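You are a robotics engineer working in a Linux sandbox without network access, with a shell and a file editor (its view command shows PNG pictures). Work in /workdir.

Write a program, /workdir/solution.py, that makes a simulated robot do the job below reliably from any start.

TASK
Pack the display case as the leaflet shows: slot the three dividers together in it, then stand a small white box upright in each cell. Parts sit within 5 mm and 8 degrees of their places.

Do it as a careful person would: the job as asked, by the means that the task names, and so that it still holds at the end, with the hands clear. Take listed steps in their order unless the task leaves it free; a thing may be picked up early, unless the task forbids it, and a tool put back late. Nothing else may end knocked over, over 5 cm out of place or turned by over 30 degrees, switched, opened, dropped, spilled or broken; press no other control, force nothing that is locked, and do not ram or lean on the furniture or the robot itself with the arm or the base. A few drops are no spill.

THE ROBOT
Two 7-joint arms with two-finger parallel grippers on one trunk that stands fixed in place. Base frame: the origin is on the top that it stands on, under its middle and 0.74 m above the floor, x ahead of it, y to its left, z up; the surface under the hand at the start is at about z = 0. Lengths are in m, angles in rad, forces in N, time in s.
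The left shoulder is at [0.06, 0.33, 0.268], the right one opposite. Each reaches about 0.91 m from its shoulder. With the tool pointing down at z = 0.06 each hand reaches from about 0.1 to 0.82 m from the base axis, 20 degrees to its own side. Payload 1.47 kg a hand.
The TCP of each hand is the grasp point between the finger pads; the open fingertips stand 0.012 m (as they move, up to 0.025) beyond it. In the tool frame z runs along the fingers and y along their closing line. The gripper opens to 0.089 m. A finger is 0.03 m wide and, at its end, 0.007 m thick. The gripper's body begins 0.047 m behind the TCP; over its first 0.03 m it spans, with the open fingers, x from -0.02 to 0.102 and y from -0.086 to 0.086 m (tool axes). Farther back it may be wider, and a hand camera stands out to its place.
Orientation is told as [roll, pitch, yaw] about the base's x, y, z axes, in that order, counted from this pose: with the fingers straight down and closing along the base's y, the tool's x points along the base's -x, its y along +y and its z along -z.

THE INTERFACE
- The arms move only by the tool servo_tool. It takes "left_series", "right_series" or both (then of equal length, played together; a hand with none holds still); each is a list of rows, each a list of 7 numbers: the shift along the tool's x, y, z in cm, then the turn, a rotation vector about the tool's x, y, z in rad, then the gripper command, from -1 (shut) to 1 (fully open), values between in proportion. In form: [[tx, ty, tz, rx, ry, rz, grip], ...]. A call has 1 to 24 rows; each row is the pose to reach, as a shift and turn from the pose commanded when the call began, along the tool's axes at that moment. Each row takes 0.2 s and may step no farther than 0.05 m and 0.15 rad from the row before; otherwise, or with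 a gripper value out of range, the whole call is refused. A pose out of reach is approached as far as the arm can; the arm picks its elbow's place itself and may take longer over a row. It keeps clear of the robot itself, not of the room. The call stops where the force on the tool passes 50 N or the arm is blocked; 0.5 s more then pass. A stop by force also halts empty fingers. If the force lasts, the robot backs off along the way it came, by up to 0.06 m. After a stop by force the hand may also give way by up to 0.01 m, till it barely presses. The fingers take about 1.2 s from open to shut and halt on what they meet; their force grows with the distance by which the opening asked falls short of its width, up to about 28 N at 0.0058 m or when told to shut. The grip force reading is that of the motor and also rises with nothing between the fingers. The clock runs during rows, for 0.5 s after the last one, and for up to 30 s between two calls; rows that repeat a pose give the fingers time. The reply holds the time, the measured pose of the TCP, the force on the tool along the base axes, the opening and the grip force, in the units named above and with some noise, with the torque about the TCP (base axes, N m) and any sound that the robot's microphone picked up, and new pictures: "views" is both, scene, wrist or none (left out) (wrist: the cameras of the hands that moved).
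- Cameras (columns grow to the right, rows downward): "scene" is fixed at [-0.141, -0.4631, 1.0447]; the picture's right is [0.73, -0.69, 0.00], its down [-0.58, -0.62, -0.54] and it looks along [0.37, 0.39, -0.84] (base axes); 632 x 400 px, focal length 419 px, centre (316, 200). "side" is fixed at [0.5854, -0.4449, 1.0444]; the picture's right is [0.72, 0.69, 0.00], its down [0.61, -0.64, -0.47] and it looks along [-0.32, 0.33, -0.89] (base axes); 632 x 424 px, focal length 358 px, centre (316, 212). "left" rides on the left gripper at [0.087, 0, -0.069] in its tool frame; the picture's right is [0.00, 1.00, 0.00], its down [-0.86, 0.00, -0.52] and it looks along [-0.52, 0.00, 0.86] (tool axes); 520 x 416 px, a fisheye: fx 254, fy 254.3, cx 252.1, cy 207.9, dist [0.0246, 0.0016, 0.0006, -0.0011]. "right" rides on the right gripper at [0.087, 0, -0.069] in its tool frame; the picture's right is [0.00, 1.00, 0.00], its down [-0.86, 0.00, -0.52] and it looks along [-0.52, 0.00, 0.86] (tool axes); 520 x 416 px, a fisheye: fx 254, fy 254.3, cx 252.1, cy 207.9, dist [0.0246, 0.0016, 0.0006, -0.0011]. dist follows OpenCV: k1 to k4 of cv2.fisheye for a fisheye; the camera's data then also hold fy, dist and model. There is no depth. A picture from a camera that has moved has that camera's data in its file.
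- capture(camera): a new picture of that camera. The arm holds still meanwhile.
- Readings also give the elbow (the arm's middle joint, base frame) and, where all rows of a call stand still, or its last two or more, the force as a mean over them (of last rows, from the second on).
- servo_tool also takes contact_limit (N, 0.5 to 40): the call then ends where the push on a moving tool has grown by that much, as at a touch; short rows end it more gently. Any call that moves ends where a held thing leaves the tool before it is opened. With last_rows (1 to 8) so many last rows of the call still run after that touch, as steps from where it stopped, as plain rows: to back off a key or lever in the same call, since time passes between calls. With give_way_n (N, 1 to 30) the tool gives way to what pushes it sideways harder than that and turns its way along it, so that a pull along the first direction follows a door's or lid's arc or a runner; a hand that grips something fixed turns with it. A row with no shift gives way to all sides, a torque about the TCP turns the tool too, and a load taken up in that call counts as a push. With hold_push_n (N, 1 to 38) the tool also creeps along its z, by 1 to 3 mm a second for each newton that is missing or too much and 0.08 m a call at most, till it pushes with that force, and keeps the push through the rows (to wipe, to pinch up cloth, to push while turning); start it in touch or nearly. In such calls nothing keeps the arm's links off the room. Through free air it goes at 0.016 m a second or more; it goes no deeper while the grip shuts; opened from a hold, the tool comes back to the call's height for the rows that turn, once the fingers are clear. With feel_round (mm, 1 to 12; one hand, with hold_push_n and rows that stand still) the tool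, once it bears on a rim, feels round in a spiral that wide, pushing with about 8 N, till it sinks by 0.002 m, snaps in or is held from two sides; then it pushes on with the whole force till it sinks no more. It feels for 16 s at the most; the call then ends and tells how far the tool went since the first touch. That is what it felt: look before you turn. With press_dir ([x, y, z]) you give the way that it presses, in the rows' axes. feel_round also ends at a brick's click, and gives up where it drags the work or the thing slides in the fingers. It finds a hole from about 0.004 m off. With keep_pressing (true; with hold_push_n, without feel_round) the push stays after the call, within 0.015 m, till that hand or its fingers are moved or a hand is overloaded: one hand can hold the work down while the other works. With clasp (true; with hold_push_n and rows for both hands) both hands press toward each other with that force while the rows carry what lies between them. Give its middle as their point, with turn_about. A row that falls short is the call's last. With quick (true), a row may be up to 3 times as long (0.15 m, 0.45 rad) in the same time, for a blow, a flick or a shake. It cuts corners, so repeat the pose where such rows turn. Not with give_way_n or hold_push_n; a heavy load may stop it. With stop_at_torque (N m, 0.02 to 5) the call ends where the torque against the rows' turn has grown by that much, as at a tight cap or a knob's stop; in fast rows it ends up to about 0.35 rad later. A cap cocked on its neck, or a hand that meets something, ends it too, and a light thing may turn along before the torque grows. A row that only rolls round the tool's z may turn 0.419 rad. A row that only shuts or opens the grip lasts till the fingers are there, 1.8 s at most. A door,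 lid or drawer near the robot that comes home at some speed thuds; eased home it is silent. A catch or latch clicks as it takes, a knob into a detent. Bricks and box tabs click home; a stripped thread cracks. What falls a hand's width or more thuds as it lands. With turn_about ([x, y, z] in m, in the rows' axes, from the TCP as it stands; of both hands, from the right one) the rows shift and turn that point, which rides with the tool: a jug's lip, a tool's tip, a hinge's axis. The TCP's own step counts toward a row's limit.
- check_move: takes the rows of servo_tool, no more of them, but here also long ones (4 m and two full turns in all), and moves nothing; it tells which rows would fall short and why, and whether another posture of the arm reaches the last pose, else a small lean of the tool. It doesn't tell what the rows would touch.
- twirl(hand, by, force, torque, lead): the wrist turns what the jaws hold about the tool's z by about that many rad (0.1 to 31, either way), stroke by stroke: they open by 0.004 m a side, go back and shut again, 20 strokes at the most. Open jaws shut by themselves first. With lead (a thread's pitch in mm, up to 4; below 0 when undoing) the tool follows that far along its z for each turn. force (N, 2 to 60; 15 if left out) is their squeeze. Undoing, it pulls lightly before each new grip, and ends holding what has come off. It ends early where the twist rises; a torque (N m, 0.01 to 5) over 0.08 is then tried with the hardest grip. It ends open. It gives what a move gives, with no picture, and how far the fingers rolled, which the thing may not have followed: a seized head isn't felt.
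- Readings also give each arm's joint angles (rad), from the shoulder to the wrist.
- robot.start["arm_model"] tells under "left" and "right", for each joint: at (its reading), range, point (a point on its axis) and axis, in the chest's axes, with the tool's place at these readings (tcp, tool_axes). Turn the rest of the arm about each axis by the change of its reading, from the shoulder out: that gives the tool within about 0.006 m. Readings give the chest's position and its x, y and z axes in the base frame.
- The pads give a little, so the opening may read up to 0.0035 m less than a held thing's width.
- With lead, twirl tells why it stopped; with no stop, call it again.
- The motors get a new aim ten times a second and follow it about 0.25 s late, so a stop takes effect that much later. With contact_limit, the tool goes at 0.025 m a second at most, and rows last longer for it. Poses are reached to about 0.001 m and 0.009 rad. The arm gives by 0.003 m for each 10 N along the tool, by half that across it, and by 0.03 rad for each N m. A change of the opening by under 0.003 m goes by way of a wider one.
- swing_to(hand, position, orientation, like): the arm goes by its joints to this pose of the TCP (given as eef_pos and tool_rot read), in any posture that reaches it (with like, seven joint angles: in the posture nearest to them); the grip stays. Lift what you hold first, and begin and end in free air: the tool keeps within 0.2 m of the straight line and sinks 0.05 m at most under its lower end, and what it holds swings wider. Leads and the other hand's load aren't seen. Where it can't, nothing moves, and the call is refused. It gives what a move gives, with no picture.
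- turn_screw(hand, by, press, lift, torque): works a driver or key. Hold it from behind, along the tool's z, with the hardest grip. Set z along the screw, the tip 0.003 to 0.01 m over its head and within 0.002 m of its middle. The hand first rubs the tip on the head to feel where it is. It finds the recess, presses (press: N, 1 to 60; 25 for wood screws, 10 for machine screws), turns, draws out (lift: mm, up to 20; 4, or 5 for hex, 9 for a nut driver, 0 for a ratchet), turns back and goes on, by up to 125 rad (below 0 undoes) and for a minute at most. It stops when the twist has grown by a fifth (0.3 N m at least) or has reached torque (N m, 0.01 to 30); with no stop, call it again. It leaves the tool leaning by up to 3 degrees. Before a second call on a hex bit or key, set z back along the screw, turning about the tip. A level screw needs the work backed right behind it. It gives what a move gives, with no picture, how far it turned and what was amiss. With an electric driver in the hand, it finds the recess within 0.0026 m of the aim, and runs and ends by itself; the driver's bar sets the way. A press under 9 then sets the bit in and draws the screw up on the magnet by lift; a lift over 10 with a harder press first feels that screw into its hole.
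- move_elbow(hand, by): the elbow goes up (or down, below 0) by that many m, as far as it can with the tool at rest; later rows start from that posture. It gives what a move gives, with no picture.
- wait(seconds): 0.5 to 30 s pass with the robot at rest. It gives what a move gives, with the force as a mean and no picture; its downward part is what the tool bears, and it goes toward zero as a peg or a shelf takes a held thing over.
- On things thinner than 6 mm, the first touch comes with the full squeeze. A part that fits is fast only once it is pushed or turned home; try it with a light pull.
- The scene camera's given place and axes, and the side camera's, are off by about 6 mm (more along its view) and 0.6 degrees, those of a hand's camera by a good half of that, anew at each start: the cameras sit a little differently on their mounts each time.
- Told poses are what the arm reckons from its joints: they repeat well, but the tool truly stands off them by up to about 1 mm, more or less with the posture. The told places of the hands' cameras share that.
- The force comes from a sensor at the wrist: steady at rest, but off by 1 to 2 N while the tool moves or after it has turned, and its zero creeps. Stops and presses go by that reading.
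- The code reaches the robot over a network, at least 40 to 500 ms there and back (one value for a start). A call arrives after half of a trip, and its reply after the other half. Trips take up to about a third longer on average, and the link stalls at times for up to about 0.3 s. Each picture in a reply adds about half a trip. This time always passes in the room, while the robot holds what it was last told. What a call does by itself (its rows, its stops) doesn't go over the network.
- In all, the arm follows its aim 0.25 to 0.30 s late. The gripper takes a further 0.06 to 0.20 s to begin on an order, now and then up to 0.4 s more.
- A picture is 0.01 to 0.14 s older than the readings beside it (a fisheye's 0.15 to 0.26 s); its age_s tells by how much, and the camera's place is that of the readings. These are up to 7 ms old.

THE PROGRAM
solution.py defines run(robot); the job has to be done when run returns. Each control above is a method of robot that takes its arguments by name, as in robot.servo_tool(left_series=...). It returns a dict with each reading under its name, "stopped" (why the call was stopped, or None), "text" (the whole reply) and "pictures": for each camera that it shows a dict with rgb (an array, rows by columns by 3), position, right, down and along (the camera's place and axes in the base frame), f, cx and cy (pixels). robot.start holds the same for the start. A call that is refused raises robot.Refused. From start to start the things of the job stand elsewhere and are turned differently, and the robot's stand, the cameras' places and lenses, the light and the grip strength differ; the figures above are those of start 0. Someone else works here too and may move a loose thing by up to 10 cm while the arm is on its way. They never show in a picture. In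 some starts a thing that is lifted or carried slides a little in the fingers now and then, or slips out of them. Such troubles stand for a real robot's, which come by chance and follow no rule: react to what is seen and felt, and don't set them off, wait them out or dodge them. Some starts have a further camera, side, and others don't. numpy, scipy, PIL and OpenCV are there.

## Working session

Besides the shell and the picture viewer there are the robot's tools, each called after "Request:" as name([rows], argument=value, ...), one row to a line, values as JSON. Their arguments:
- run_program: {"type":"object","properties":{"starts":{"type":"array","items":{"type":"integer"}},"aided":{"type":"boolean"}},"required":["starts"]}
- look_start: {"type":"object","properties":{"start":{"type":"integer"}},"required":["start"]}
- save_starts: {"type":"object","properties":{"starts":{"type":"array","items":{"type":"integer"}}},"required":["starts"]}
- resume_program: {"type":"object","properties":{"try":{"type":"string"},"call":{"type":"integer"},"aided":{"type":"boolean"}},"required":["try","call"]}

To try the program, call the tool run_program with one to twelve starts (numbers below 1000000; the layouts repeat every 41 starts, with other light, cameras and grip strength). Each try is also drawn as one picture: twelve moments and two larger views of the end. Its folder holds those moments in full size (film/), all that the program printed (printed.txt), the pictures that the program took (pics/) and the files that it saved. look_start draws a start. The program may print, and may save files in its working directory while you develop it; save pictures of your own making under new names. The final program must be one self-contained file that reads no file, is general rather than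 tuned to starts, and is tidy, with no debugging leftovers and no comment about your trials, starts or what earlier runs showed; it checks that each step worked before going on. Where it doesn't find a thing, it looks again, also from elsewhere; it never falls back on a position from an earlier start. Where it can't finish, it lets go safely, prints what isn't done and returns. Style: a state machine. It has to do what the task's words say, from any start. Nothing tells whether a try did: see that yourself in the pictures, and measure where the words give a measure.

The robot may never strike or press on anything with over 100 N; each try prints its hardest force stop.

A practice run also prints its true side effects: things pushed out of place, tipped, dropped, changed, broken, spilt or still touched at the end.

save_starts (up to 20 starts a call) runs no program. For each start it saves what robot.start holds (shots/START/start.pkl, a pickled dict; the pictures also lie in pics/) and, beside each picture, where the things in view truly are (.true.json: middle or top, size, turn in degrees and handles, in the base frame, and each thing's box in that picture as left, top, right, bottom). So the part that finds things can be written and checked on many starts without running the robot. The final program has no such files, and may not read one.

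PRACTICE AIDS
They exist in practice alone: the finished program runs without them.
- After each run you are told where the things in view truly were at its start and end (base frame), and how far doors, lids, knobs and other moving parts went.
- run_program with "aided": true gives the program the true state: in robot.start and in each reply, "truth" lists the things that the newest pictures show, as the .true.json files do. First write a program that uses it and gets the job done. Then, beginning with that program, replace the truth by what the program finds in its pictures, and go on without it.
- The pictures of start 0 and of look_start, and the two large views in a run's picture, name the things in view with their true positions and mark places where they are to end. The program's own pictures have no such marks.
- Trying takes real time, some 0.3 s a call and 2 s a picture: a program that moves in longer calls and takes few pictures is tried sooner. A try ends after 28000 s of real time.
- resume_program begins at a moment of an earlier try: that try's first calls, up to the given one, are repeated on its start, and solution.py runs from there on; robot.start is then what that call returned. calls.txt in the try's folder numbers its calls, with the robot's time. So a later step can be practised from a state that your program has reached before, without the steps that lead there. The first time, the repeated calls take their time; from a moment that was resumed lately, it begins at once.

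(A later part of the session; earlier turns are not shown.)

```bash
cd /workdir/dev; cp bak10/solution_046.py ../solution.py; for f in ../runs/050_*/out.txt; do echo; echo "== $f"; grep -E "TRIAL|RESULT|wiggle|Error|Setback" $f | tr -s ' ' | sed 's/case \[.*//; s/TRIAL//; s/RESULT//; s/misses/m/;s/short/s/' | tr '\n' ';' | sed 's/; \(once\|full\)/\n\1/g'; done
```

```text
== ../runs/050_start130/out.txt
 full inj 2.7 -0.4 -2.5 true [3 0] 3 ;  IN m 0 s 1 | up: case z 40 div [ 0 0 26] 2 [-0.3 -1.4 -0.4]
once inj -4.5 0.2 -0.1 true [-6 0] 0 ;  - m 0 s 44 | up: case z 40 div [-5 0 70] 2 [-0.6 0.1 -0.4]
full inj -4.9 -1.1 -2.3 true [-5 0] 3 ;  IN m 0 s 4 | up: case z 45 div [-2 0 23] 3 [ 3.1 -0.5 -0.2]; wiggle xy case z 45 [-2 0 23] 3 [ 2.9 -0.4 0.2]; wiggle roll case z 45 [-2 -1 24] 3 [ 3.1 -0.6 1. ]; wiggle pitch case z 45 [-2 0 23] 3 [ 3.1 -0.2 0.5];>>> Setback: the s divider is not in the fingers, which stand 0 mm apart
full inj 2.7 -0.4 -2.5 true [1 0] 0 ;  IN m 0 s 19 | up: case z 40 div [1 0 7] 2 [ 0. 0. -0.4]
once inj -4.5 0.2 -0.1 true [1 0] 1 ;  - m 0 s 43 | up: case z 40 div [1 0 7] 0 [ 0.2 -0.1 0. ]
full inj -4.9 -1.1 -2.3 true [1 0] 0 ;  IN m 2 s 10 | up: case z 40 div [-1 0 7] 1 [ 0.1 0.4 -0.1]
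once inj -2.1 -2.3 -0.4 true [-1 0] 1 ;  - m 0 s 0 | up: case z 40 div [-1 0 25] 1 [ 0.7 0.1 -0.6]
full inj 4.6 -0.9 -0.8 true [1 1] 1 ;  IN m 2 s 1 | up: case z 40 div [ 0 -1 7] 0 [ 0. 0.2 -0.2];
== ../runs/050_start136/out.txt
 full inj 4.6 -0.4 -0.4 true [6 1] 0 ;  IN m 3 s 1 | up: case z 40 div [ 0 0 26] 1 [0.2 1. 0. ]
once inj 1.1 -1.6 -0.1 true [ 2 -1] 1 ;  - m 0 s 41 | up: case z 40 div [ 2 -1 66] 1 [-0.1 -0.1 0.3]
full inj -3.7 0.5 0.2 true [-3 1] 0 ;  IN m 0 s 0 | up: case z 40 div [ 0 0 25] 0 [-0.7 -1.3 0.2]
once inj 3.2 -1.7 -1.3 true [ 6 -2] 2 ;  - m 0 s 43 | up: case z 40 div [ 6 0 67] 3 [0. 0.1 0. ]
full inj -2.6 -0.7 0.6 true [-1 0] 1 ;  IN m 0 s 0 | up: case z 40 div [ 0 0 25] 0 [-0.1 -0.1 0.3]
once inj -1.9 1.2 -0.5 true [1 2] 1 ;  - m 0 s 1 | up: case z 41 div [-1 1 24] 1 [ 0. -1.1 -0.4]
full inj 1.8 -1.8 0.4 true [ 3 -2] 0 ;  IN m 1 s -0 | up: case z 40 div [ 1 0 25] 0 [ 0. 0.1 -0.5]
once inj -3.6 0.3 -0.6 true [-3 2] 1 ;  - m 0 s 1 | up: case z 40 div [-1 0 25] 1 [0.3 0.1 0. ]
full inj -0.8 2.3 -1.1 true [2 1] 1 ;  IN m 0 s 2 | up: case z 50 div [ 1 1 17] 1 [-2.5 -1. 1. ]; wiggle xy case z 48 [ 1 1 18] 1 [-1.7 -1.9 0.1]; wiggle roll case z 44 [ 0 1 22] 1 [-1.7 -2. 0.7]; wiggle pitch case z 41 [ 0 1 26] 1 [ 0. -1.2 0.4]
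once inj 2.0 0.4 0.6 true [3 0] 0 ;  - m 0 s 42 | up: case z 40 div [ 2 1 67] 0 [ 0.2 -0.1 0.1]
full inj 2.2 2.2 -1.0 true [3 2] 1 ;  IN m 1 s 0 | up: case z 57 div [1 1 9] 1 [-0.8 -0.7 -0.7]; wiggle xy case z 57 [1 0 8] 1 [-0.9 -0.5 -0.1]; wiggle roll case z 54 [ 1 0 11] 1 [-1.4 -2.1 0.2]; wiggle pitch case z 54 [ 1 1 12] 1 [-0.6 -1.7 -0.1]
once inj -3.6 1.9 1.3 true [-3 -2] 1 ;
== ../runs/050_start137/out.txt
 full inj 2.1 0.1 0.4 true [3 1] 0 ;  IN m 2 s -0 | up: case z 40 div [ 0 0 25] 0 [0.6 0.2 0.2]
once inj -3.5 1.6 -0.1 true [-3 1] 0 ;  - m 0 s -0 | up: case z 53 div [-1 1 12] 1 [ 0.7 -0.2 0. ]; wiggle xy case z 49 [-1 2 16] 1 [ 0.3 -0.1 0.2]; wiggle roll case z 40 [-1 1 25] 1 [-0.2 -2.8 0.6]
full inj -2.9 1.2 -0.3 true [-1 1] 0 ;  IN m 0 s -0 | up: case z 46 div [-1 1 19] 0 [ 1.4 0.2 -0.6]; wiggle xy case z 40 [-1 1 26] 0 [ 0.5 -2.2 -0.1]
once inj 2.9 -1.2 -0.6 true [5 0] 1 ;  - m 0 s 44 | up: case z 40 div [ 3 0 69] 1 [-0.2 0. 0.3]
full inj 0.2 1.9 0.1 true [0 4] 0 ;  IN m 0 s -0 | up: case z 47 div [ 0 1 18] 0 [-2.1 -1.9 -0.2]; wiggle xy case z 40 [ 1 1 25] 0 [ 0. -2.6 0.3]
once inj -0.3 1.9 -1.0 true [1 3] 1 ;  - m 0 s 0 | up: case z 55 div [ 0 1 10] 1 [ 0.3 -0.3 -0.6]; wiggle xy case z 42 [ 0 1 23] 1 [ 0.4 -2.2 0.5]
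full inj -4.3 0.9 0.6 true [-2 2] 1 ;  IN m 0 s 1 | up: case z 43 div [-2 0 23] 1 [ 2.5 -0.3 -0.8]; wiggle xy case z 40 [-1 0 25] 1 [ 2.2 -0.9 -0.3]
once inj -4.6 0.9 -0.6 true [-3 1] 1 ;  - m 0 s -0 | up: case z 43 div [-1 0 22] 1 [ 3.3 0.2 -0.1]; wiggle xy case z 41 [-1 0 24] 1 [2.5 0.2 0.1]
full inj 0.4 -2.2 2.4 true [ 3 -2] 3 ;  IN m 1 s 3 | up: case z 40 div [-1 0 29] 2 [ 0.2 0. -0.2]
once inj 3.6 0.0 0.5 true [4 2] 0 ;  - m 0 s 45 | up: case z 40 div [ 3 0 71] 0 [-0.1 0. 0.2];
== ../runs/050_start138/out.txt
 full inj -1.0 -1.7 0.0 true [-3 -2] 0 ;  IN m 0 s 0 | up: case z 40 div [-1 0 25] 1 [ 1. 1.3 -0.6]
once inj -0.0 -1.4 0.9 true [0 0] 1 ;  - m 0 s 1 | up: case z 40 div [ 0 0 26] 1 [1. 2.7 0.7]
full inj -2.4 0.4 -1.0 true [-2 1] 1 ;  IN m 0 s 2 | up: case z 41 div [-2 0 25] 2 [ 2. 0.2 -1.1]
once inj 2.5 -1.7 0.1 true [ 2 -1] 1 ;  - m 0 s 0 | up: case z 40 div [ 0 0 25] 1 [-0.3 0.2 0. ]
full inj 2.1 1.7 -0.0 true [0 2] 0 ;  IN m 0 s 0 | up: case z 40 div [ 1 0 25] 0 [ 0.1 -0.4 0.3]
once inj 0.8 2.4 0.3 true [-1 3] 1 ;  - m 0 s 1 | up: case z 41 div [-1 1 25] 1 [ 0.2 -1.9 0.3]
full inj -3.0 -2.0 0.1 true [-4 -2] 0 ;  IN m 2 s 0 | up: case z 47 div [-1 -1 19] 0 [ 2. -0.5 -0.4]; wiggle xy case z 44 [-1 -1 21] 0 [ 0.3 1.1 -0.4]; wiggle roll case z 40 [-1 -1 26] 0 [1.2 2.5 0.2]
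once inj -4.8 0.9 0.7 true [-4 2] 0 ;  - m 0 s 42 | up: case z 40 div [-6 0 68] 4 [-0.3 0. 0.2]
full inj 0.5 -2.8 0.1 true [ 0 -4] 0 ;  IN m 1 s 0 | up: case z 40 div [-1 0 25] 0 [0.3 0.1 0. ]
once inj -0.3 -2.1 1.0 true [-2 -2] 1 ;  - m 0 s 0 | up: case z 40 div [ 0 0 25] 1 [-0.1 0.4 0.1]
full inj -0.2 -1.3 0.1 true [-1 0] 0 ;  IN m 0 s 0 | up: case z 40 div [ 0 0 25] 0 [-0.3 -0.1 0. ]
once inj 0.7 1.3 -0.8 true [1 2] 1 ;  - m 0 s -3 | up: case z 40 div [-1 0 21] 1 [ 0.5 -0.4 -0.1]
full inj 0.5 2.8 -0.4 true [-1 1] 1 ;  IN m 0 s -3 | up: case z 54 div [-1 1 7] 1 [-0.1 -1.2 -1. ]; wiggle xy case z 44 [-1 1 18] 1 [ 1.2 -2.8 0.2]; wiggle roll case z 43 [-1 1 18] 0 [ 0.5 -3.3 0.3]; wiggle pitch case z 45 [-1 1 17] 1 [ 0.4 -2.1 0.1];
== ../runs/050_start140/out.txt
 full inj -4.9 -0.5 -0.4 true [-5 -1] 1 ;  the s divider has slid in the fingers m 0 short 27 | up: case z 40 div [-7 1 55] 14 [-2.3 -1.1 -0.1];>>> Setback: the s divider has slid in the fingers
full inj -4.9 -0.5 -0.4 true [-5 0] 1 ;  IN m 0 s 1 | up: case z 45 div [-2 0 20] 3 [ 1.3 -2.2 -1. ]; wiggle xy case z 44 [-2 1 21] 3 [ 0.7 -2.6 -0.6]; wiggle roll case z 43 [-2 0 22] 3 [ 1. -1.5 -0.7]; wiggle pitch case z 40 [-2 0 25] 3 [ 1.2 -1.8 -0.5]
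once inj 0.4 -2.9 -0.5 true [ 2 -2] 0 ;  - m 0 s 22 | up: case z 40 div [-1 -3 46] 0 [ 0.2 0.1 -0.2]
full inj -3.1 -0.7 0.8 true [-3 -1] 1 ;  IN m 0 s 9 | up: case z 41 div [-2 0 32] 1 [ 1.7 0. -0.3]
once inj -4.9 0.4 0.2 true [-3 1] 1 ;  - m 0 s 3 | up: case z 40 div [-1 0 26] 2 [ 1.9 0.1 -0.4]
full inj 3.6 -0.6 0.2 true [ 3 -2] 1 ;  IN m 0 s 2 | up: case z 40 div [ 1 -1 26] 1 [-0.8 0. 0.1]
once inj -2.1 0.1 -0.2 true [-4 0] 1 ;  - m 0 s 21 | up: case z 40 div [-6 0 48] 18 [-0.4 0.2 -0.5];>>> Setback: the s divider has slid in the fingers;
== ../runs/050_start143/out.txt
 full inj 1.8 1.1 1.9 true [1 1] 2 ;  IN m 0 s 2 | up: case z 40 div [-1 0 27] 2 [ 0.1 -0.4 2.1]
once inj 1.7 1.1 0.4 true [0 0] 1 ;  - m 0 s 0 | up: case z 40 div [ 0 0 25] 0 [0.4 0.5 0. ]
full inj -2.4 -0.1 0.9 true [-4 -1] 1 ;  IN m 0 s 1 | up: case z 40 div [-1 0 26] 1 [ 2.1 -0.3 -0.2]
once inj 0.6 -2.3 0.5 true [ 1 -2] 1 ;  - m 0 s 0 | up: case z 40 div [ 0 0 21] 2 [-0.1 0.8 0.2];>>> Setback: the s divider is not in the fingers, which stand 0 mm apart;>>> Setback: the long divider is not in the fingers, which stand 0 mm apart;
== ../runs/050_start145/out.txt
 full inj 4.1 -0.4 0.0 true [ 3 -1] 0 ;  IN m 1 s -0 | up: case z 40 div [-1 0 25] 0 [0.3 0.2 0. ]
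once inj -1.8 -0.2 -0.7 true [-4 0] 0 ;  - m 0 s 1 | up: case z 40 div [-1 0 26] 1 [1.2 0. 0.2]
full inj -0.4 2.6 -0.9 true [-1 3] 1 ;  IN m 0 s 1 | up: case z 42 div [-1 1 24] 1 [-0.3 -1. -0.3]
once inj 4.3 0.4 0.6 true [ 3 -1] 1 ;  - m 0 s 1 | up: case z 40 div [ 0 0 27] 1 [-0.3 0.2 0.2]
full inj 4.4 -0.6 0.4 true [ 1 -1] 1 ;  IN m 0 s 24 | up: case z 40 div [ 1 0 48] 0 [ 0.1 -0.1 0.3]
once inj -3.0 1.3 1.2 true [-7 1] 2 ;  - m 0 s 41 | up: case z 40 div [-6 0 67] 4 [-0.2 -0.3 -0.3]
full inj -2.9 1.2 0.3 true [-4 0] 0 ;  IN m 2 s 7 | up: case z 40 div [ 2 0 34] 4 [-0.4 0. 0. ]
once inj 3.6 -1.2 0.5 true [ 5 -3] 4 ;  - m 0 s 48 | up: case z 40 div [ 6 -1 74] 4 [ 0.2 0.3 -0.1]
full inj -0.2 -1.7 0.0 true [ 2 -2] 3 ;  IN m 0 s 17 | up: case z 40 div [ 3 -1 44] 3 [0.1 0.2 0. ]
once inj 0.7 1.9 0.7 true [ 1 -1] 17 ;  - m 0 s 7 | up: case z 40 div [ 1 -2 32] 22 [-0.1 0.1 -0.1];>>> Setback: the s divider is not in the fingers, which stand 0 mm apart;
== ../runs/050_start147/out.txt
 full inj -1.5 1.0 0.1 true [-1 3] 0 ;  IN m 0 s 0 | up: case z 40 div [ 0 1 25] 0 [ 0.4 -2.1 0.3]
once inj 3.3 1.5 -1.0 true [4 3] 1 ;  - m 0 s 1 | up: case z 56 div [1 1 9] 2 [-1.3 -1.2 -1.4]; wiggle xy case z 56 [1 1 9] 1 [-1.7 -2.8 -0.1]; wiggle roll case z 50 [ 1 0 15] 2 [-0.6 -2.3 -0.1]; wiggle pitch case z 46 [ 2 1 19] 2 [-1.1 -2.2 0.1]
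full inj -3.6 -0.5 -0.4 true [-4 1] 0 ;  IN m 1 s 0 | up: case z 40 div [-1 0 25] 1 [ 0.8 -0.3 0.6]
once inj -3.6 -0.5 0.3 true [-3 -1] 1 ;  - m 0 s 0 | up: case z 43 div [-2 0 22] 2 [ 2.8 -0.2 -0.2]; wiggle xy case z 42 [-2 0 23] 2 [ 2.3 -0.3 0.6]
full inj -2.9 -2.1 0.7 true [-3 -2] 1 ;  IN m 0 s 0 | up: case z 41 div [-1 0 25] 1 [ 1.9 -0.5 -0.4]
once inj 1.9 -1.2 -2.0 true [4 1] 2 ;  - m 0 s 1 | up: case z 40 div [ 1 0 27] 1 [-2. -0.8 0.1]
full inj -3.0 1.1 -0.7 true [-3 2] 1 ;  IN m 0 s -0 | up: case z 43 div [-1 1 22] 0 [-0.1 -0.8 -0.4]; wiggle xy case z 40 [-1 0 25] 0 [ 0.3 -3. 0.3]
once inj -2.5 -1.1 0.1 true [-2 0] 0 ;  - m 0 s 0 | up: case z 42 div [-2 0 22] 1 [ 2.3 0.4 -0.8]
full inj 2.3 -2.4 0.0 true [5 0] 1 ;  IN m 2 s -0 | up: case z 40 div [ 0 0 25] 1 [ 0.3 0.7 -0.2]
once inj -4.5 0.2 0.9 true [-4 2] 1 ;  - m 0 s 1 | up: case z 48 div [-2 0 18] 3 [ 1. -0.8 -0.1]; wiggle xy case z 44 [-2 0 22] 3 [ 2.6 -0.6 0. ]; wiggle roll case z 41 [-2 1 25] 3 [ 2. -1.6 0.7]
full inj 1.0 -1.3 -0.8 true [2 0] 1 ;  IN m 0 s 1 | up: case z 40 div [ 0 0 26] 1 [0.1 0.1 0.2];
```

```bash
cd /workdir/dev; ls; wc -l p*.py; cat build.sh; cmp /workdir/solution.py bak10/solution_046.py && echo same
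```

```text
aided.py
bak10
bak11
bak6
bak7
bak8
bak9
base0.py
base1.py
build.sh
cam.py
e1.py
e2.py
e3.py
e4.py
e5.py
e6.py
e7.py
e8.py
ed.py
exp1.py
exp10.py
exp11.py
exp12.py
exp13.py
exp14.py
exp15.py
exp16.py
exp17.py
exp2.py
exp3.py
exp4.py
exp5.py
exp6.py
exp7.py
exp8.py
exp9.py
kin0.py
layouts.py
logs.py
meas.py
mk_fall.py
mk_pick.py
mkres.py
mkstuck2.py
mont.py
o.sh
o2.sh
o3.sh
o4.sh
o5.py
p1_geometry.py
p2_arm.py
p3_plan.py
p3b_rescue.py
p4_vision.py
p4b_fallen.py
p5_job.py
p5_job_v3.py
p5_job_v4.py
probe.py
res.py
spy.py
stuck.pkl
sv.py
t2.py
t_b1.py
t_c1.py
t_cal.py
t_drag.py
t_dry.py
t_f1.py
t_f2.py
t_f3.py
t_find.py
t_g1.py
t_h1.py
t_i1.py
t_k1.py
t_k2.py
t_k3.py
t_m1.py
t_m2.py
t_m3.py
t_meas.py
t_n1.py
t_n2.py
t_o1.py
t_o10.py
t_o2.py
t_o3.py
t_o4.py
t_o5.py
t_o6.py
t_o7.py
t_o8.py
t_o9.py
t_p1.py
t_plan.py
t_probe.py
t_q.py
t_q2.py
t_r1.py
t_s1.py
t_s2.py
t_s3.py
t_sl.py
t_x1.py
t_x2.py
t_y1.py
t_y2.py
t_y3.py
t_y4.py
t_y5.py
t_y6.py
t_y7.py
t_z1.py
t_z2.py
truth.py
vt.py
   189 p1_geometry.py
   253 p2_arm.py
   243 p3_plan.py
   354 p3b_rescue.py
   522 p4_vision.py
   192 p4b_fallen.py
   890 p5_job.py
   445 p5_job_v3.py
   470 p5_job_v4.py
    18 probe.py
  3576 total
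cd /workdir/dev; cat p1_geometry.py p2_arm.py p3_plan.py p3b_rescue.py p4_vision.py p4b_fallen.py p5_job.py $@ > ../solution.py; python -m py_compile ../solution.py && wc -l ../solution.py
same
```

```bash
cd /workdir/dev; cat p5_job.py
```

```text
# ------------------------------------------------------------------------------ the job

SURVEYS = ([(angle, 0.36, 0.42, 0.3) for angle in (1.1, 0.45, -0.2, -0.85)],
           [(angle, 0.27, 0.44, 0.1) for angle in (1.5, 0.7, -0.1, -0.9)],
           [(angle, 0.42, 0.46, 0.5) for angle in (0.9, 0.4, -0.1, -0.6)])
# Turn of the hand, its lean, the camera's distance, and the point of the case that it looks at.
CALIBRATION_VIEWS = ((-1.9, 0, 0.20, (0, 0)), (-0.9, 0.4, 0.25, (0.04, 0)), (0, 0, 0.19, (-0.04, 0)),
                     (0.9, -0.15, 0.30, (0, 0)), (1.9, 0.15, 0.21, (0, 0)))
ROUND_VIEWS = ((-1.5, -0.2), (0, 0.75), (1.5, -0.2), (0, -0.2), (-0.9, 0.65), (0.9, 0.65), (0, 0.3), (-1.5, 0.1),
               (1.5, 0.1), (0, 1.0))
CAMERA_SPREADS = np.array([0.003, 0.003, 0.005, 0.007, 0.007, 0.007, 0.003])
LOOKOUT_HEIGHT = 0.23   # clear of a box that has landed on top of the dividers
SHOWING_HEIGHT = 0.30
TOUCH = 4               # N
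INSERTION_FORCE = 7     # N
STROKE_FORCE = 8        # N
MOST_MISSES = 8
MOST_RESCUES = 16       # till the next part is packed
MOST_SETBACKS = 30
MOST_STEPS = 500


@dataclass(eq=False)
class Place:
    """Where a part belongs; `pose` is in the frame of the case, whose y points away from the robot."""
    name: str
    kind: str
    pose: np.ndarray
    part: Thing = None


def packing_order():
    def place(name, kind, x=0.0, y=0.0, yaw=0.0):
        return Place(name, kind, upright((x, y, CARD + (SIZES[kind][2] - SIZES["case"][2]) / 2), yaw))

    rows = {"far": ROW_PITCH, "near": -ROW_PITCH, "middle": 0}
    columns = {"left": -COLUMN_PITCH / 2, "right": COLUMN_PITCH / 2}
    return ([place("the short divider", "short divider", yaw=np.pi / 2)]
            + [place(f"the {row} long divider", "long divider", y=rows[row] / 2) for row in ("far", "near")]
            + [place(f"the {row} {column} box", "box", columns[column], rows[row]) for row in rows for column in columns])


def sits_at(part, pose, proud):
    """Whether the part is at `pose`, either end first, or up to `proud` above it."""
    offset = inverse(pose) @ part.pose
    askew = max(tilt_of(offset), abs(wrap(yaw_of(offset), np.pi)))
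    return np.linalg.norm(offset[:2, 3]) < 0.007 and -0.004 < offset[2, 3] < proud and askew < 0.1


class Aiming:
    """Learns from where a part is stopped how far the aim at its place is off."""

    def __init__(self, place, goal):
        """`goal` is the part's pose in the frame of the case."""
        self.errors = lattice(np.arange(-18, 19), np.arange(-12, 13)) * 0.0005
        self.odds = (1 + np.sum((self.errors / (0.003, 0.002)) ** 2, axis=1)) ** -2
        # How far short it stops if it is too far toward its +x, +y, -x or -y, and if it is off in two of these ways.
        if place.kind == "box":
            beyond = carry(goal, np.r_[np.eye(3)[:2], -np.eye(3)[:2]] * (COLUMN_PITCH, ROW_PITCH, 0))
            outside = (np.abs(beyond) > np.array(SIZES["case"]) / 2).any(axis=1)
            self.ledges, self.corner = np.where(outside, 0.077, 0.088), 0.077
        elif place.kind == "long divider":
            self.ledges, self.corner = np.tile((0.077, 0.044), 2), 0.088
        else:
            self.ledges, self.corner = np.tile((0.045, 0.033), 2), 0.077

    def shortfalls(self, aim):
        off = self.errors + aim
        too_far = np.c_[off, -off] > 0.0012
        return np.maximum((too_far * self.ledges).max(axis=1), (too_far.sum(axis=1) > 1) * self.corner)

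    def best(self):
        return max(self.errors, key=lambda aim: self.odds[self.shortfalls(aim) == 0].sum())

    def learn(self, aim, shortfall):
        expected = self.shortfalls(aim)
        self.odds *= np.where(expected == 0, 0.002, 0.1 + np.exp(-((expected - shortfall) / 0.008) ** 2))


class Job:
    """The state machine. Each state is a method that does one step, checks it and returns the next state."""

    def __init__(self, robot):
        readings = dict(robot.start)
        self.robot = robot
        self.arms = [Arm(robot, name, readings) for name in ("right", "left")]
        self.arms[1].other, self.arms[0].other = self.arms
        self.bench = Bench(self.arms)
        self.places = packing_order()
        self.views = []
        self.surveys = self.setbacks = self.misses = self.rescues = 0
        self.calibrated = False
        self.barred = set()     # ways to take or bring a part that have failed since the last one was packed
        self.put_off = set()    # fallen parts that wait till there is more room round them
        self.doubted = set()    # places and fallen parts that were checked a second time
        self.place = self.part = self.transfer = self.aiming = self.remedy = None

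    def run(self):
        state = self.raise_hands
        for _ in range(MOST_STEPS):
            try:
                state = state()
            except (Setback, self.robot.Refused) as setback:
                print(f"Setback: {setback}")
                self.setbacks += 1
                state = self.recover
            if state == self.finish or self.setbacks > MOST_SETBACKS or self.rescues > MOST_RESCUES:
                break
        self.finish()

    # states: getting to know the bench

    def raise_hands(self):
        for arm in self.arms:
            arm.move(at_height(arm.aim, max(SWING_HEIGHT + 0.01, arm.aim[2, 3])))
        for arm in sorted(self.arms, key=lambda arm: -abs(arm.pose[1, 3])):
            arm.swing(arm.parking)
        return self.survey

    def survey(self):
        self.views = []
        for arm in (self.arm, self.arm.other):
            self.use(arm)
            arm.asked_opening = FULL_OPENING
            for viewpoint in SURVEYS[self.surveys % len(SURVEYS)]:
                if self.travel(arm, arm.outward(*viewpoint)):
                    self.views.append(arm.look())
        self.surveys += 1
        return self.find_parts if self.calibrated else self.find_case

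    def find_case(self):
        self.bench.things = [thing for _, thing in find("case", self.views, [], 1)]
        self.bench.things += [thing for _, thing in find("leaflet", self.views, self.bench.things, 1, 0.65)]
        if len(self.bench.things) < 2 and self.surveys < len(SURVEYS):
            return self.survey
        return self.calibrate_cameras if self.bench.case else self.finish

    def calibrate_cameras(self):
        for arm in (self.arm, self.arm.other):
            self.use(arm)
            self.views += self.look_at_case(arm)
            views = [view for view in self.views if view.arm is arm]
            if not views or calibrate(views, self.bench.case, self.bench.things, CAMERA_SPREADS) < 80:
                raise Setback(f"the {arm.name} camera does not show the rim of the case well enough")
        self.calibrated = True
        return self.find_parts

    def find_parts(self):
        things = self.bench.things
        if not self.bench.stand:
            for _, self.bench.stand in find("stand", self.views, things, 1, 0.45):
                things += [Thing(kind, self.bench.stand.pose @ frame((0, y, 0))) for kind, y in STAND_SLOTS]
        for kind in PARTS:
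            if kind in self.missing and (self.bench.stand or kind == "box"):
                things += [thing for _, thing in find(kind, self.views, things, self.missing.count(kind))]
        return self.find_fallen if self.missing and self.part else self.take_stock

    def take_stock(self):
        return self.survey if self.missing and self.surveys < len(SURVEYS) else self.choose

    # states: fetching a part

    def choose(self):
        """Picks the part and the grasp for the next place, so that the later places can be served as well."""
        places = [place for place in self.places if not place.part]
        if not places:
            return self.inspect
        self.place = places[0]
        loose = self.bench.all(self.place.kind, packed=False)
        if not loose:
            return self.survey if self.surveys < len(SURVEYS) else self.finish
        parts = [part for part in loose if not part.astray]
        self.transfer = parts and self.best_transfer(parts, places)
        for self.part in loose:
            if self.part.astray and not (self.transfer and self.part in self.put_off):
                return self.examine
        if not self.transfer:
            self.barred.clear()
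            raise Setback(f"no arm can bring {self.place.name}")
        self.part = self.transfer.part
        return self.approach

    def approach(self):
        transfer, part = self.transfer, self.part
        self.use(transfer.arm)
        self.barred.add(transfer.key)
        self.arm.asked_opening = approach_opening(part)
        if not self.travel(self.arm, lifted(part, part.pose) @ transfer.grasp):
            return self.choose
        self.spot_part(0.012)
        return self.grip if self.rehearse() else self.choose

    def grip(self):
        arm, part, grasp = self.arm, self.part, self.transfer.grasp
        arm.move(shifted(part.pose @ grasp, 0.05 * UP))
        self.spot_part(0.005 if part.kind == "box" else 0.008)
        if not arm.move(shifted(part.pose @ grasp, 0.04 * UP), part.pose @ grasp, step=0.005, contact_limit=5):
            raise Setback(f"the fingers did not get down round the {part.kind}")
        arm.settle(part.pose @ grasp)
        arm.set_opening(0)
        view = arm.look()
        arm.hold = Hold(part, inverse(upright(part.middle, yaw_of(view.tool @ inverse(grasp)))) @ view.tool)
        self.check_grip()
        arm.hold.watch(view)
        self.barred.discard(self.transfer.key)
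        return self.lift

    def lift(self):
        self.raise_part()
        self.check_hold()
        return self.bring

    def bring(self):
        if not self.travel(self.arm, lifted(self.part, self.transfer.goal) @ self.arm.hold.grasp):
            self.check_grip()
            self.barred |= {self.arm, self.transfer.key}
            raise Setback(f"the {self.arm.name} arm finds no way to carry the {self.part.kind}")
        self.aiming, self.misses = Aiming(self.place, inverse(self.bench.case.pose) @ self.transfer.goal), 0
        return self.align if self.transfer.packs else self.set_down

    def set_down(self):
        """Stands the held box on the bench, for another grasp."""
        self.check_grip()
        self.let_go(self.arm)
        self.part.pose = self.transfer.goal
        return self.examine if self.part.astray else self.choose

    # states: packing it

    def align(self):
        """Holds the part level just above its place."""
        self.check_hold()
        self.arm.move(self.hovering(self.transfer.goal) @ self.arm.hold.grasp, step=0.015)
        self.check_hold()
        return self.insert

    def insert(self):
        """Lowers the part gently; where it meets something, it is lifted off that for a better aim."""
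        arm, part, aim = self.arm, self.part, self.aiming.best()
        goal = self.transfer.goal @ frame((*aim, 0))
        self.lower_part(goal)
        self.check_grip()
        if part.kind == "box" and part.middle[2] - goal[2, 3] < 0.05:
            return self.release
        self.check_hold()
        shortfall = part.middle[2] - goal[2, 3]
        if shortfall < min(self.aiming.ledges.min() - 0.009, 0.033):
            return self.release
        only_a_leaning_divider = part.kind == "box" and not self.misses and shortfall > 0.083
        if not only_a_leaning_divider:
            self.aiming.learn(aim, shortfall)
        self.misses += 1
        arm.move(at_height(arm.aim, (self.stages(goal)[0] @ arm.hold.grasp)[2, 3]), step=0.01)
        may_hang_askew = part.kind != "box" and arm.hold.slide.any()
        if self.misses >= (5 if may_hang_askew else MOST_MISSES):
            raise Setback(f"{self.place.name} does not go in")
        return self.insert

    def release(self):
        self.arm.set_opening(self.arm.opening + 0.011)
        self.arm.hold = None
        return self.press

    def press(self):
        """Pushes the part home with the shut fingers, and feels how high its top then stands."""
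        part, excess = self.part, self.feel_top(finger=1)
        if excess < -0.003:
            excess = self.feel_top(finger=-1)
        if abs(excess) > 0.003:
            raise Setback(f"the top of {self.place.name} is {1000 * excess:.0f} mm off its height")
        part.pose, part.packed, part.astray, self.place.part = self.transfer.goal, True, False, part
        self.barred.clear()
        self.surveys = self.rescues = 0
        self.arm.withdraw()
        return self.choose

    def inspect(self):
        """Looks whether each box shows its striped top in its cell; one that does not is felt again."""
        self.arm.asked_opening = FULL_OPENING
        views = self.look_round(self.bench.case.middle + 0.08 * UP, 2, 0.22)
        for self.place in self.places:
            self.part = self.place.part
            if self.part.kind == "box" and self.place not in self.doubted:
                if sum(mark.response is stripe for view in views for mark, _ in sight(view, self.part, 0.005, [])) < 6:
                    self.doubted.add(self.place)
                    self.part.packed, self.place.part = False, None
                    return self.revisit
        return self.finish

    def revisit(self):
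        """Takes a hand over a part that seems to be in its place, to press it."""
        part = self.part
        ways = [(arm, grasp, cost) for arm in self.arms for grasp, cost in grasps(part, PICKING_OFFSETS)]
        self.transfer = self.bench.cheapest_transfer(part, self.goal_of(self.place), ways, self.barred)
        if self.transfer:
            self.use(self.transfer.arm)
            self.barred.add(self.transfer.key)
            if self.travel(self.arm, lifted(part, self.transfer.goal) @ self.transfer.grasp):
                return self.press
        raise Setback(f"no hand gets over {self.place.name}")

    # states: finding a lost part

    def recover(self):
        """Gets the hands clear. A part that is still held is measured anew, any other is looked for."""
        self.arm.come_to_rest()
        for arm in self.arms:
            if not arm.holds:
                self.let_go(arm)
        if self.arm.holds:
            self.raise_part()
            return self.remeasure_case if self.misses == MOST_MISSES else self.regrasp
        if not self.calibrated:
            return self.survey
        return self.search if self.part in self.bench.things and not self.part.packed else self.take_stock

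    def search(self):
        """Looks from high up at where the part was last known."""
        hand = self.arm.pose[:2, 3]
        back = (self.part.middle[:2] - hand) / 2
        target = np.r_[hand + unit(back) * min(np.linalg.norm(back), 0.12), 0.03]
        self.arm.asked_opening = FULL_OPENING
        self.bench.things.remove(self.part)
        self.views, self.surveys = self.look_round(target, 3, 0.40), 0
        return self.find_fallen

    def find_fallen(self):
< truncated lines 331-615 >
...= next(filter(arm.can_follow, self.routes(arm, arm.aim, end, arm.hold)), None)
        if path is None or not arm.move(*path, step=0.048):
            return False
        if not arm.hold and arm.other.parked and np.abs(arm.elbow_up(end) - arm.joints).max() > 0.35:
            arm.swing(end)
        return True

    def routes(self, arm, start, end, hold):
        """A few clear paths for the hand with what it holds."""
        if hold:
            routes = self.bench.routes(arm, start, end, hold.width, load_balls(hold.part, hold.grasp), [hold.part])
        else:
            routes = self.bench.routes(arm, start, end, max(arm.opening, arm.asked_opening))
        return itertools.islice(routes, 10)

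    def rehearse(self):
        """Asks the robot whether it can make the whole transfer, before anything is touched."""
        part, grasp, goal = self.part, self.transfer.grasp, self.transfer.goal
        high = lifted(part, part.pose) @ grasp
        return any(self.arm.can_follow([part.pose @ grasp, high, *path, goal @ grasp])
                   for path in self.routes(self.arm, high, lifted(part, goal) @ grasp, Hold(part, grasp)))

    def come_down(self, arm, pose, opening):
        """Feels the way down to `pose`; tells whether the arm has a way there at all."""
        high, *lower = way_in(pose)
        arm.asked_opening = opening
        if not (self.travel(arm, high) and arm.can_follow(lower)):
            return False
        arm.set_opening(opening)
        if not arm.move(*lower, step=0.004, contact_limit=TOUCH):
            raise Setback(f"the {arm.name} hand met something on its way to the {self.part.kind}")
        arm.settle(pose)
        return True

    def stroke(self, arm, start, end):
        """Presses the shut fingers on the part and takes them from `start` to `end`; gives the force on them there."""
        self.use(arm)
        if not self.come_down(arm, shifted(start, 0.008 * UP), 0):
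            raise Setback(f"the {arm.name} arm does not get to the {self.part.kind}")
        unloaded = arm.reading("force")
        if arm.move(shifted(start, -0.015 * UP), step=0.001, contact_limit=2):
            raise Setback(f"the {self.part.kind} is not under the fingers")
        end = at_height(end, arm.aim[2, 3])
        arm.move(end, step=max(0.0015, apart(arm.aim, end)[0] / 23.5), hold_push_n=STROKE_FORCE)
        arm.aim = arm.pose
        return arm.reading("force") - unloaded

    def straddle(self, way):
        """Gets the open fingers round a flat divider, which barely fits: one nudges it, then the other comes down.

        The hand swerves as the divider does, and ends level where a finger has to get right down to the bench.
        """
        arm, part, first, tip = self.arm, self.part, way.first, fingertip(FULL_OPENING)
        middle = carry(inverse(arm.aim), part.middle)[0]
        touch = np.clip(middle, -FINGER_WIDTH / 2, FINGER_WIDTH / 2)
        swerve = first * NUDGE * (middle - touch) / ((middle - touch) ** 2 + part.half[0] ** 2 / 3)
        on_bench, skew = needs_the_bench(part.pose @ way.grasp), levelling(part.pose @ way.grasp)
        turn = turned_about((touch, first * FULL_OPENING / 2, tip), (skew - first * SPAN_ROLL, 0, swerve))
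        nudge = frame(turn[:3, :3] @ (0, -first * (SPAN_GAP + NUDGE), -0.0003))
        arm.move(backed_off(arm.aim, -0.009), step=0.0008, contact_limit=2)
        arm.move(arm.aim @ nudge, step=0.0015, contact_limit=TOUCH)
        arm.move(backed_off(arm.aim @ turn, 0.003), step=0.004, contact_limit=TOUCH)
        if not arm.move(backed_off(arm.aim, -0.016 - abs(skew) * FULL_OPENING), step=0.001, contact_limit=2) and on_bench:
            arm.move(arm.aim, rest=4, hold_push_n=STROKE_FORCE)
            arm.aim = arm.pose

    def lower_part(self, goal):
        """Takes the held part down to `goal`. A divider that rubs goes on from where the hand has given way to."""
        arm, seat = self.arm, goal @ self.arm.hold.grasp
        for stage in self.stages(goal):
            if not arm.move(stage @ arm.hold.grasp, step=0.003, contact_limit=INSERTION_FORCE):
                break
            arm.settle(stage @ arm.hold.grasp)
        else:
            arm.move(shifted(seat, self.last_height(seat) * UP), step=0.003, contact_limit=INSERTION_FORCE)
        before = np.inf
        while self.part.kind != "box" and seat[2, 3] + 0.01 < arm.aim[2, 3] < before - 0.003:
            before = arm.aim[2, 3]
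            arm.move(at_height(arm.aim, seat[2, 3]), step=0.003, contact_limit=INSERTION_FORCE)

    def raise_part(self):
        """Lifts the held part straight up to the height at which it is carried."""
        arm = self.arm
        arm.move(shifted(arm.aim, 0.03 * UP), step=0.012)
        self.check_grip()
        high = lifted(self.part, self.part.pose) @ arm.hold.grasp
        if high[2, 3] > arm.aim[2, 3]:
            arm.move(at_height(arm.aim, high[2, 3]))

    def present(self, poses):
        """Takes the held part to the first of the poses that the arm gets to."""
        arrived = any(self.arm.holds and self.travel(self.arm, pose @ self.arm.hold.grasp) for pose in poses)
        self.check_grip()
        if not arrived:
            self.put_down()
            raise Setback(f"the {self.arm.name} arm cannot hold the {self.part.kind} up")

    def put_down(self):
        """Sets the held part down on a free spot, or else on what is below it."""
        arm = self.arm
        self.step_aside(arm.other)
        pose = arm.pose @ inverse(arm.hold.grasp)
        slant = inverse(upright(pose[:3, 3], yaw_of(pose))) @ pose
        for place, turn in itertools.product(self.bench.free_places(self.part)[:60:3], (np.eye(4), HALF_TURN)):
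            if self.travel(arm, lifted(self.part, place @ turn @ slant) @ arm.hold.grasp):
                break
        self.part.pose = arm.pose @ inverse(arm.hold.grasp)
        self.let_go(arm)

    @staticmethod
    def let_go(arm):
        """Lowers what is in the fingers till it rests on something, opens them and draws the hand clear."""
        arm.set_opening(arm.asked_opening)
        if arm.opening > arm.asked_opening + 0.0012:
            arm.move(at_height(arm.aim, 0), step=0.004, contact_limit=TOUCH)
            arm.set_opening(arm.opening + 0.012)
        arm.hold = None
        arm.withdraw()

    def look_round(self, target, count, distance):
        """Up to `count` views of `target` from different sides."""
        arm, views = self.arm, []
        for turn, lean in ROUND_VIEWS:
            if len(views) < count:
                views += self.look_from(arm, view_pose(target, arm.azimuth(target) + turn, lean, distance), LOOKOUT_HEIGHT)
        return views

    def look_at_case(self, arm):
        case, views = self.bench.case, []
        for turn, lean, distance, spot in CALIBRATION_VIEWS:
            target = carry(case.pose, (*spot, case.half[2]))
            views += self.look_from(arm, view_pose(target, arm.azimuth(target) + turn, lean, distance), HAND_FLOOR)
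        return views

    def look_from(self, arm, pose, floor):
        return [arm.look()] if self.travel(arm, at_height(pose, max(pose[2, 3], floor))) else []

    # checks and measurements

    def check_grip(self):
        arm = self.arm
        if not arm.holds:
            raise Setback(f"the {self.part.kind} is not in the fingers, which stand {1000 * arm.opening:.0f} mm apart")
        self.part.pose = arm.pose @ inverse(arm.hold.grasp)

    def check_hold(self):
        """Takes a picture and finds in it how the part sits in the fingers."""
        view = self.arm.look()
        if self.arm.holds and self.arm.hold.update(view) < 0.4:
            raise Setback(f"the {self.part.kind} has slid in the fingers")
        self.check_grip()

    def feel_top(self, finger):
        """Presses on the part in its place with one of the shut fingers; gives how much too high its top is."""
        arm, part, goal = self.arm, self.part, self.transfer.goal
        touch = goal @ frame((0, finger * FINGER_THICKNESS / 2, 0)) @ self.transfer.grasp
        tips = carry(touch, lattice((-FINGER_WIDTH / 2, FINGER_WIDTH / 2), [0], [fingertip(0)]))
        touch = shifted(touch, (goal[2, 3] + part.half[2] - tips[:, 2].min()) * UP)
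        above = shifted(touch, (max(0, part.middle[2] - goal[2, 3]) + 0.008) * UP)
        arm.move(at_height(arm.aim, above[2, 3] + 0.004), step=0.01)
        arm.set_opening(0)
        if arm.opening < 0.001:
            arm.move(above, shifted(touch, -0.007 * UP), step=0.002, contact_limit=INSERTION_FORCE)
        return arm.pose[2, 3] - touch[2, 3]

    def spot_part(self, reach):
        """Measures the waiting part from above."""
        part = copy.copy(self.part)
        marks = measure(part, self.arm.look(), reach, [thing for thing in self.bench.things if thing is not self.part])
        if len(marks) < 7 or (part.kind == "box" and not any(mark.along[1] for mark in marks)):
            raise Setback(f"the {part.kind} is not where it was")
        self.part.pose = part.pose

    def remeasure_neighbours(self, views):
        """Looks whether the part has pushed the stand or other loose parts as it fell, and tells if so."""
        skin, stand, pushed = carry(self.part.pose, self.part.skin()), self.bench.stand, False
        if stand and stand.distance(skin).min() < 0.07:
            score, plate = home_in("plate", place_of(stand), views, [], 0.007, 14)
            if score > max(0.6, likeness("plate", place_of(stand)[None], views, [])[0] + 0.25):
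                stand.pose, pushed = at_height(plate.pose, stand.middle[2]), True
        for other in [thing for thing in self.bench.things if thing.kind in PARTS and not thing.packed]:
            if other is not self.part and other.distance(skin).min() < 0.07:
                pose, rating = self.finder(other, views).follow(other.pose, loyalty=0.15)
                if rating < LEAST_RATING / 3:
                    self.bench.things.remove(other)
                    pushed = True
                elif not sits_at(other, pose, 0.004):
                    other.pose, other.astray, pushed = pose, True, True
        return pushed

    def finder(self, part, views):
        return Finder(part.kind, views, self.bench.solids([part]), self.bench.case)

    # plans

    @property
    def missing(self):
        """The kind of each part whose whereabouts are not known."""
        needed = [place.kind for place in self.places]
        return [kind for kind in PARTS for _ in range(needed.count(kind) - len(self.bench.all(kind)))]

    def goal_of(self, place):
        return self.bench.case.pose @ place.pose

    def onward(self, arm, grasp):
        """The transfer that takes the part to its place in this grasp, or None."""
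        return self.bench.cheapest_transfer(self.part, self.goal_of(self.place), [(arm, grasp, 0)], ())

    def best_transfer(self, parts, places):
        """A transfer for the first of the places; failing that, one that stands a box elsewhere."""
        pickups = {part: self.bench.pickups(part, part.pose) for part in parts}
        options = [[self.bench.cheapest_transfer(part, self.goal_of(place), pickups[part], self.barred) for part in parts]
                   for place in places[:len(parts)]]
        costs = np.array([[option.cost if option else 100 for option in row] for row in options], float)
        costs[0] *= 1.5
        relays = (self.relay(part, pickups[part], np.eye(4)) for part in parts if part.kind == "box" and pickups[part])
        return options[0][linear_sum_assignment(costs)[1][0]] or next(filter(None, relays), None)

    def clearing(self):
        """A transfer that stands a box elsewhere which hems the fallen part in, or None."""
        skin = carry(self.part.pose, self.part.skin())
        gaps = {box: box.distance(skin).min() for box in self.bench.all("box", packed=False)
                if not box.astray and box not in self.barred}
        near = [box for box in sorted(gaps, key=gaps.get) if gaps[box] < 0.12]
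        return next(filter(None, (self.relay(box, self.bench.pickups(box, box.pose), np.eye(4)) for box in near)), None)

    def relay(self, box, pickups, turn):
        """A transfer that stands the box, turned from upright by `turn`, where it can be fetched again."""
        bench, options = self.bench, []
        for rank, place in enumerate(bench.free_places(box)[:240:3]):
            transfer = len(options) < 4 and bench.cheapest_transfer(box, place @ turn, pickups, self.barred)
            sequel = transfer and self.sequel(box, place @ turn)
            if sequel:
                options.append((transfer.cost + sequel.cost + 0.05 * rank, transfer))
        return min(options, key=first_of, default=(0, None))[1]

    def sequel(self, box, pose):
        """How a box that stands at `pose` gets to its place, or at least nearer to upright; or None."""
        quarter_turns = round(tilt_of(pose) / (np.pi / 2))
        if not quarter_turns:
            return self.bench.cheapest_transfer(box, self.goal_of(self.place), self.bench.pickups(box, pose), ())
        way = Rescue(self.bench, box).seizure(pose, ())
        return way if way and regrasps_after(box, way.grasp) < quarter_turns else None

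    def hovering(self, goal):
        """The part's pose over `goal`, clear of all that is in the case."""
        top = max(thing.middle[2] + thing.half[2] for thing in self.bench.packing)
        return at_height(goal, max(top, 0.091) + 0.012 + self.part.half[2])

    def stages(self, goal):
        """The part's poses on its way down. A divider that has missed stays low, or it might lift the case."""
        stages = [self.hovering(goal), shifted(goal, 0.094 * UP), shifted(goal, 0.05 * UP)]
        if self.misses and self.part.kind == "box":
            stages[1:2] = self.corner_first(goal)
        elif self.misses:
            first = at_height(goal, self.part.middle[2] + 0.008)
            stages = [first, *(stage for stage in stages if stage[2, 3] < first[2, 3])]
        return stages

    def corner_first(self, goal):
        """Poses by which a box enters with the corner by the short divider, and so parts the long ones."""
        x, _, z = self.part.half
        inward = np.sign((self.bench.case.middle - goal[:3, 3]) @ goal[:3, 0])
        tipped = goal @ turned_about((inward * x, 0, 0.005 - z), (0, inward * 0.11, 0))
        return [shifted(tipped, 0.094 * UP), shifted(tipped, 0.080 * UP), shifted(goal, 0.080 * UP)]

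    def last_height(self, seat):
        """How far above `seat` the way down ends: the fingers do not fit in beside a packed box."""
        fingers = placed_balls(seat, hand_balls(2 * self.part.half[1]))
        beside = [box for box in self.bench.all("box", packed=True) if (box.distance(fingers[:, :3]) < fingers[:, 3]).any()]
        lowest = (fingers[:, 2] - fingers[:, 3]).min()
        return max([box.middle[2] + box.half[2] + 0.001 - lowest for box in beside], default=-0.004)


def run(robot):
    Job(robot).run()
```

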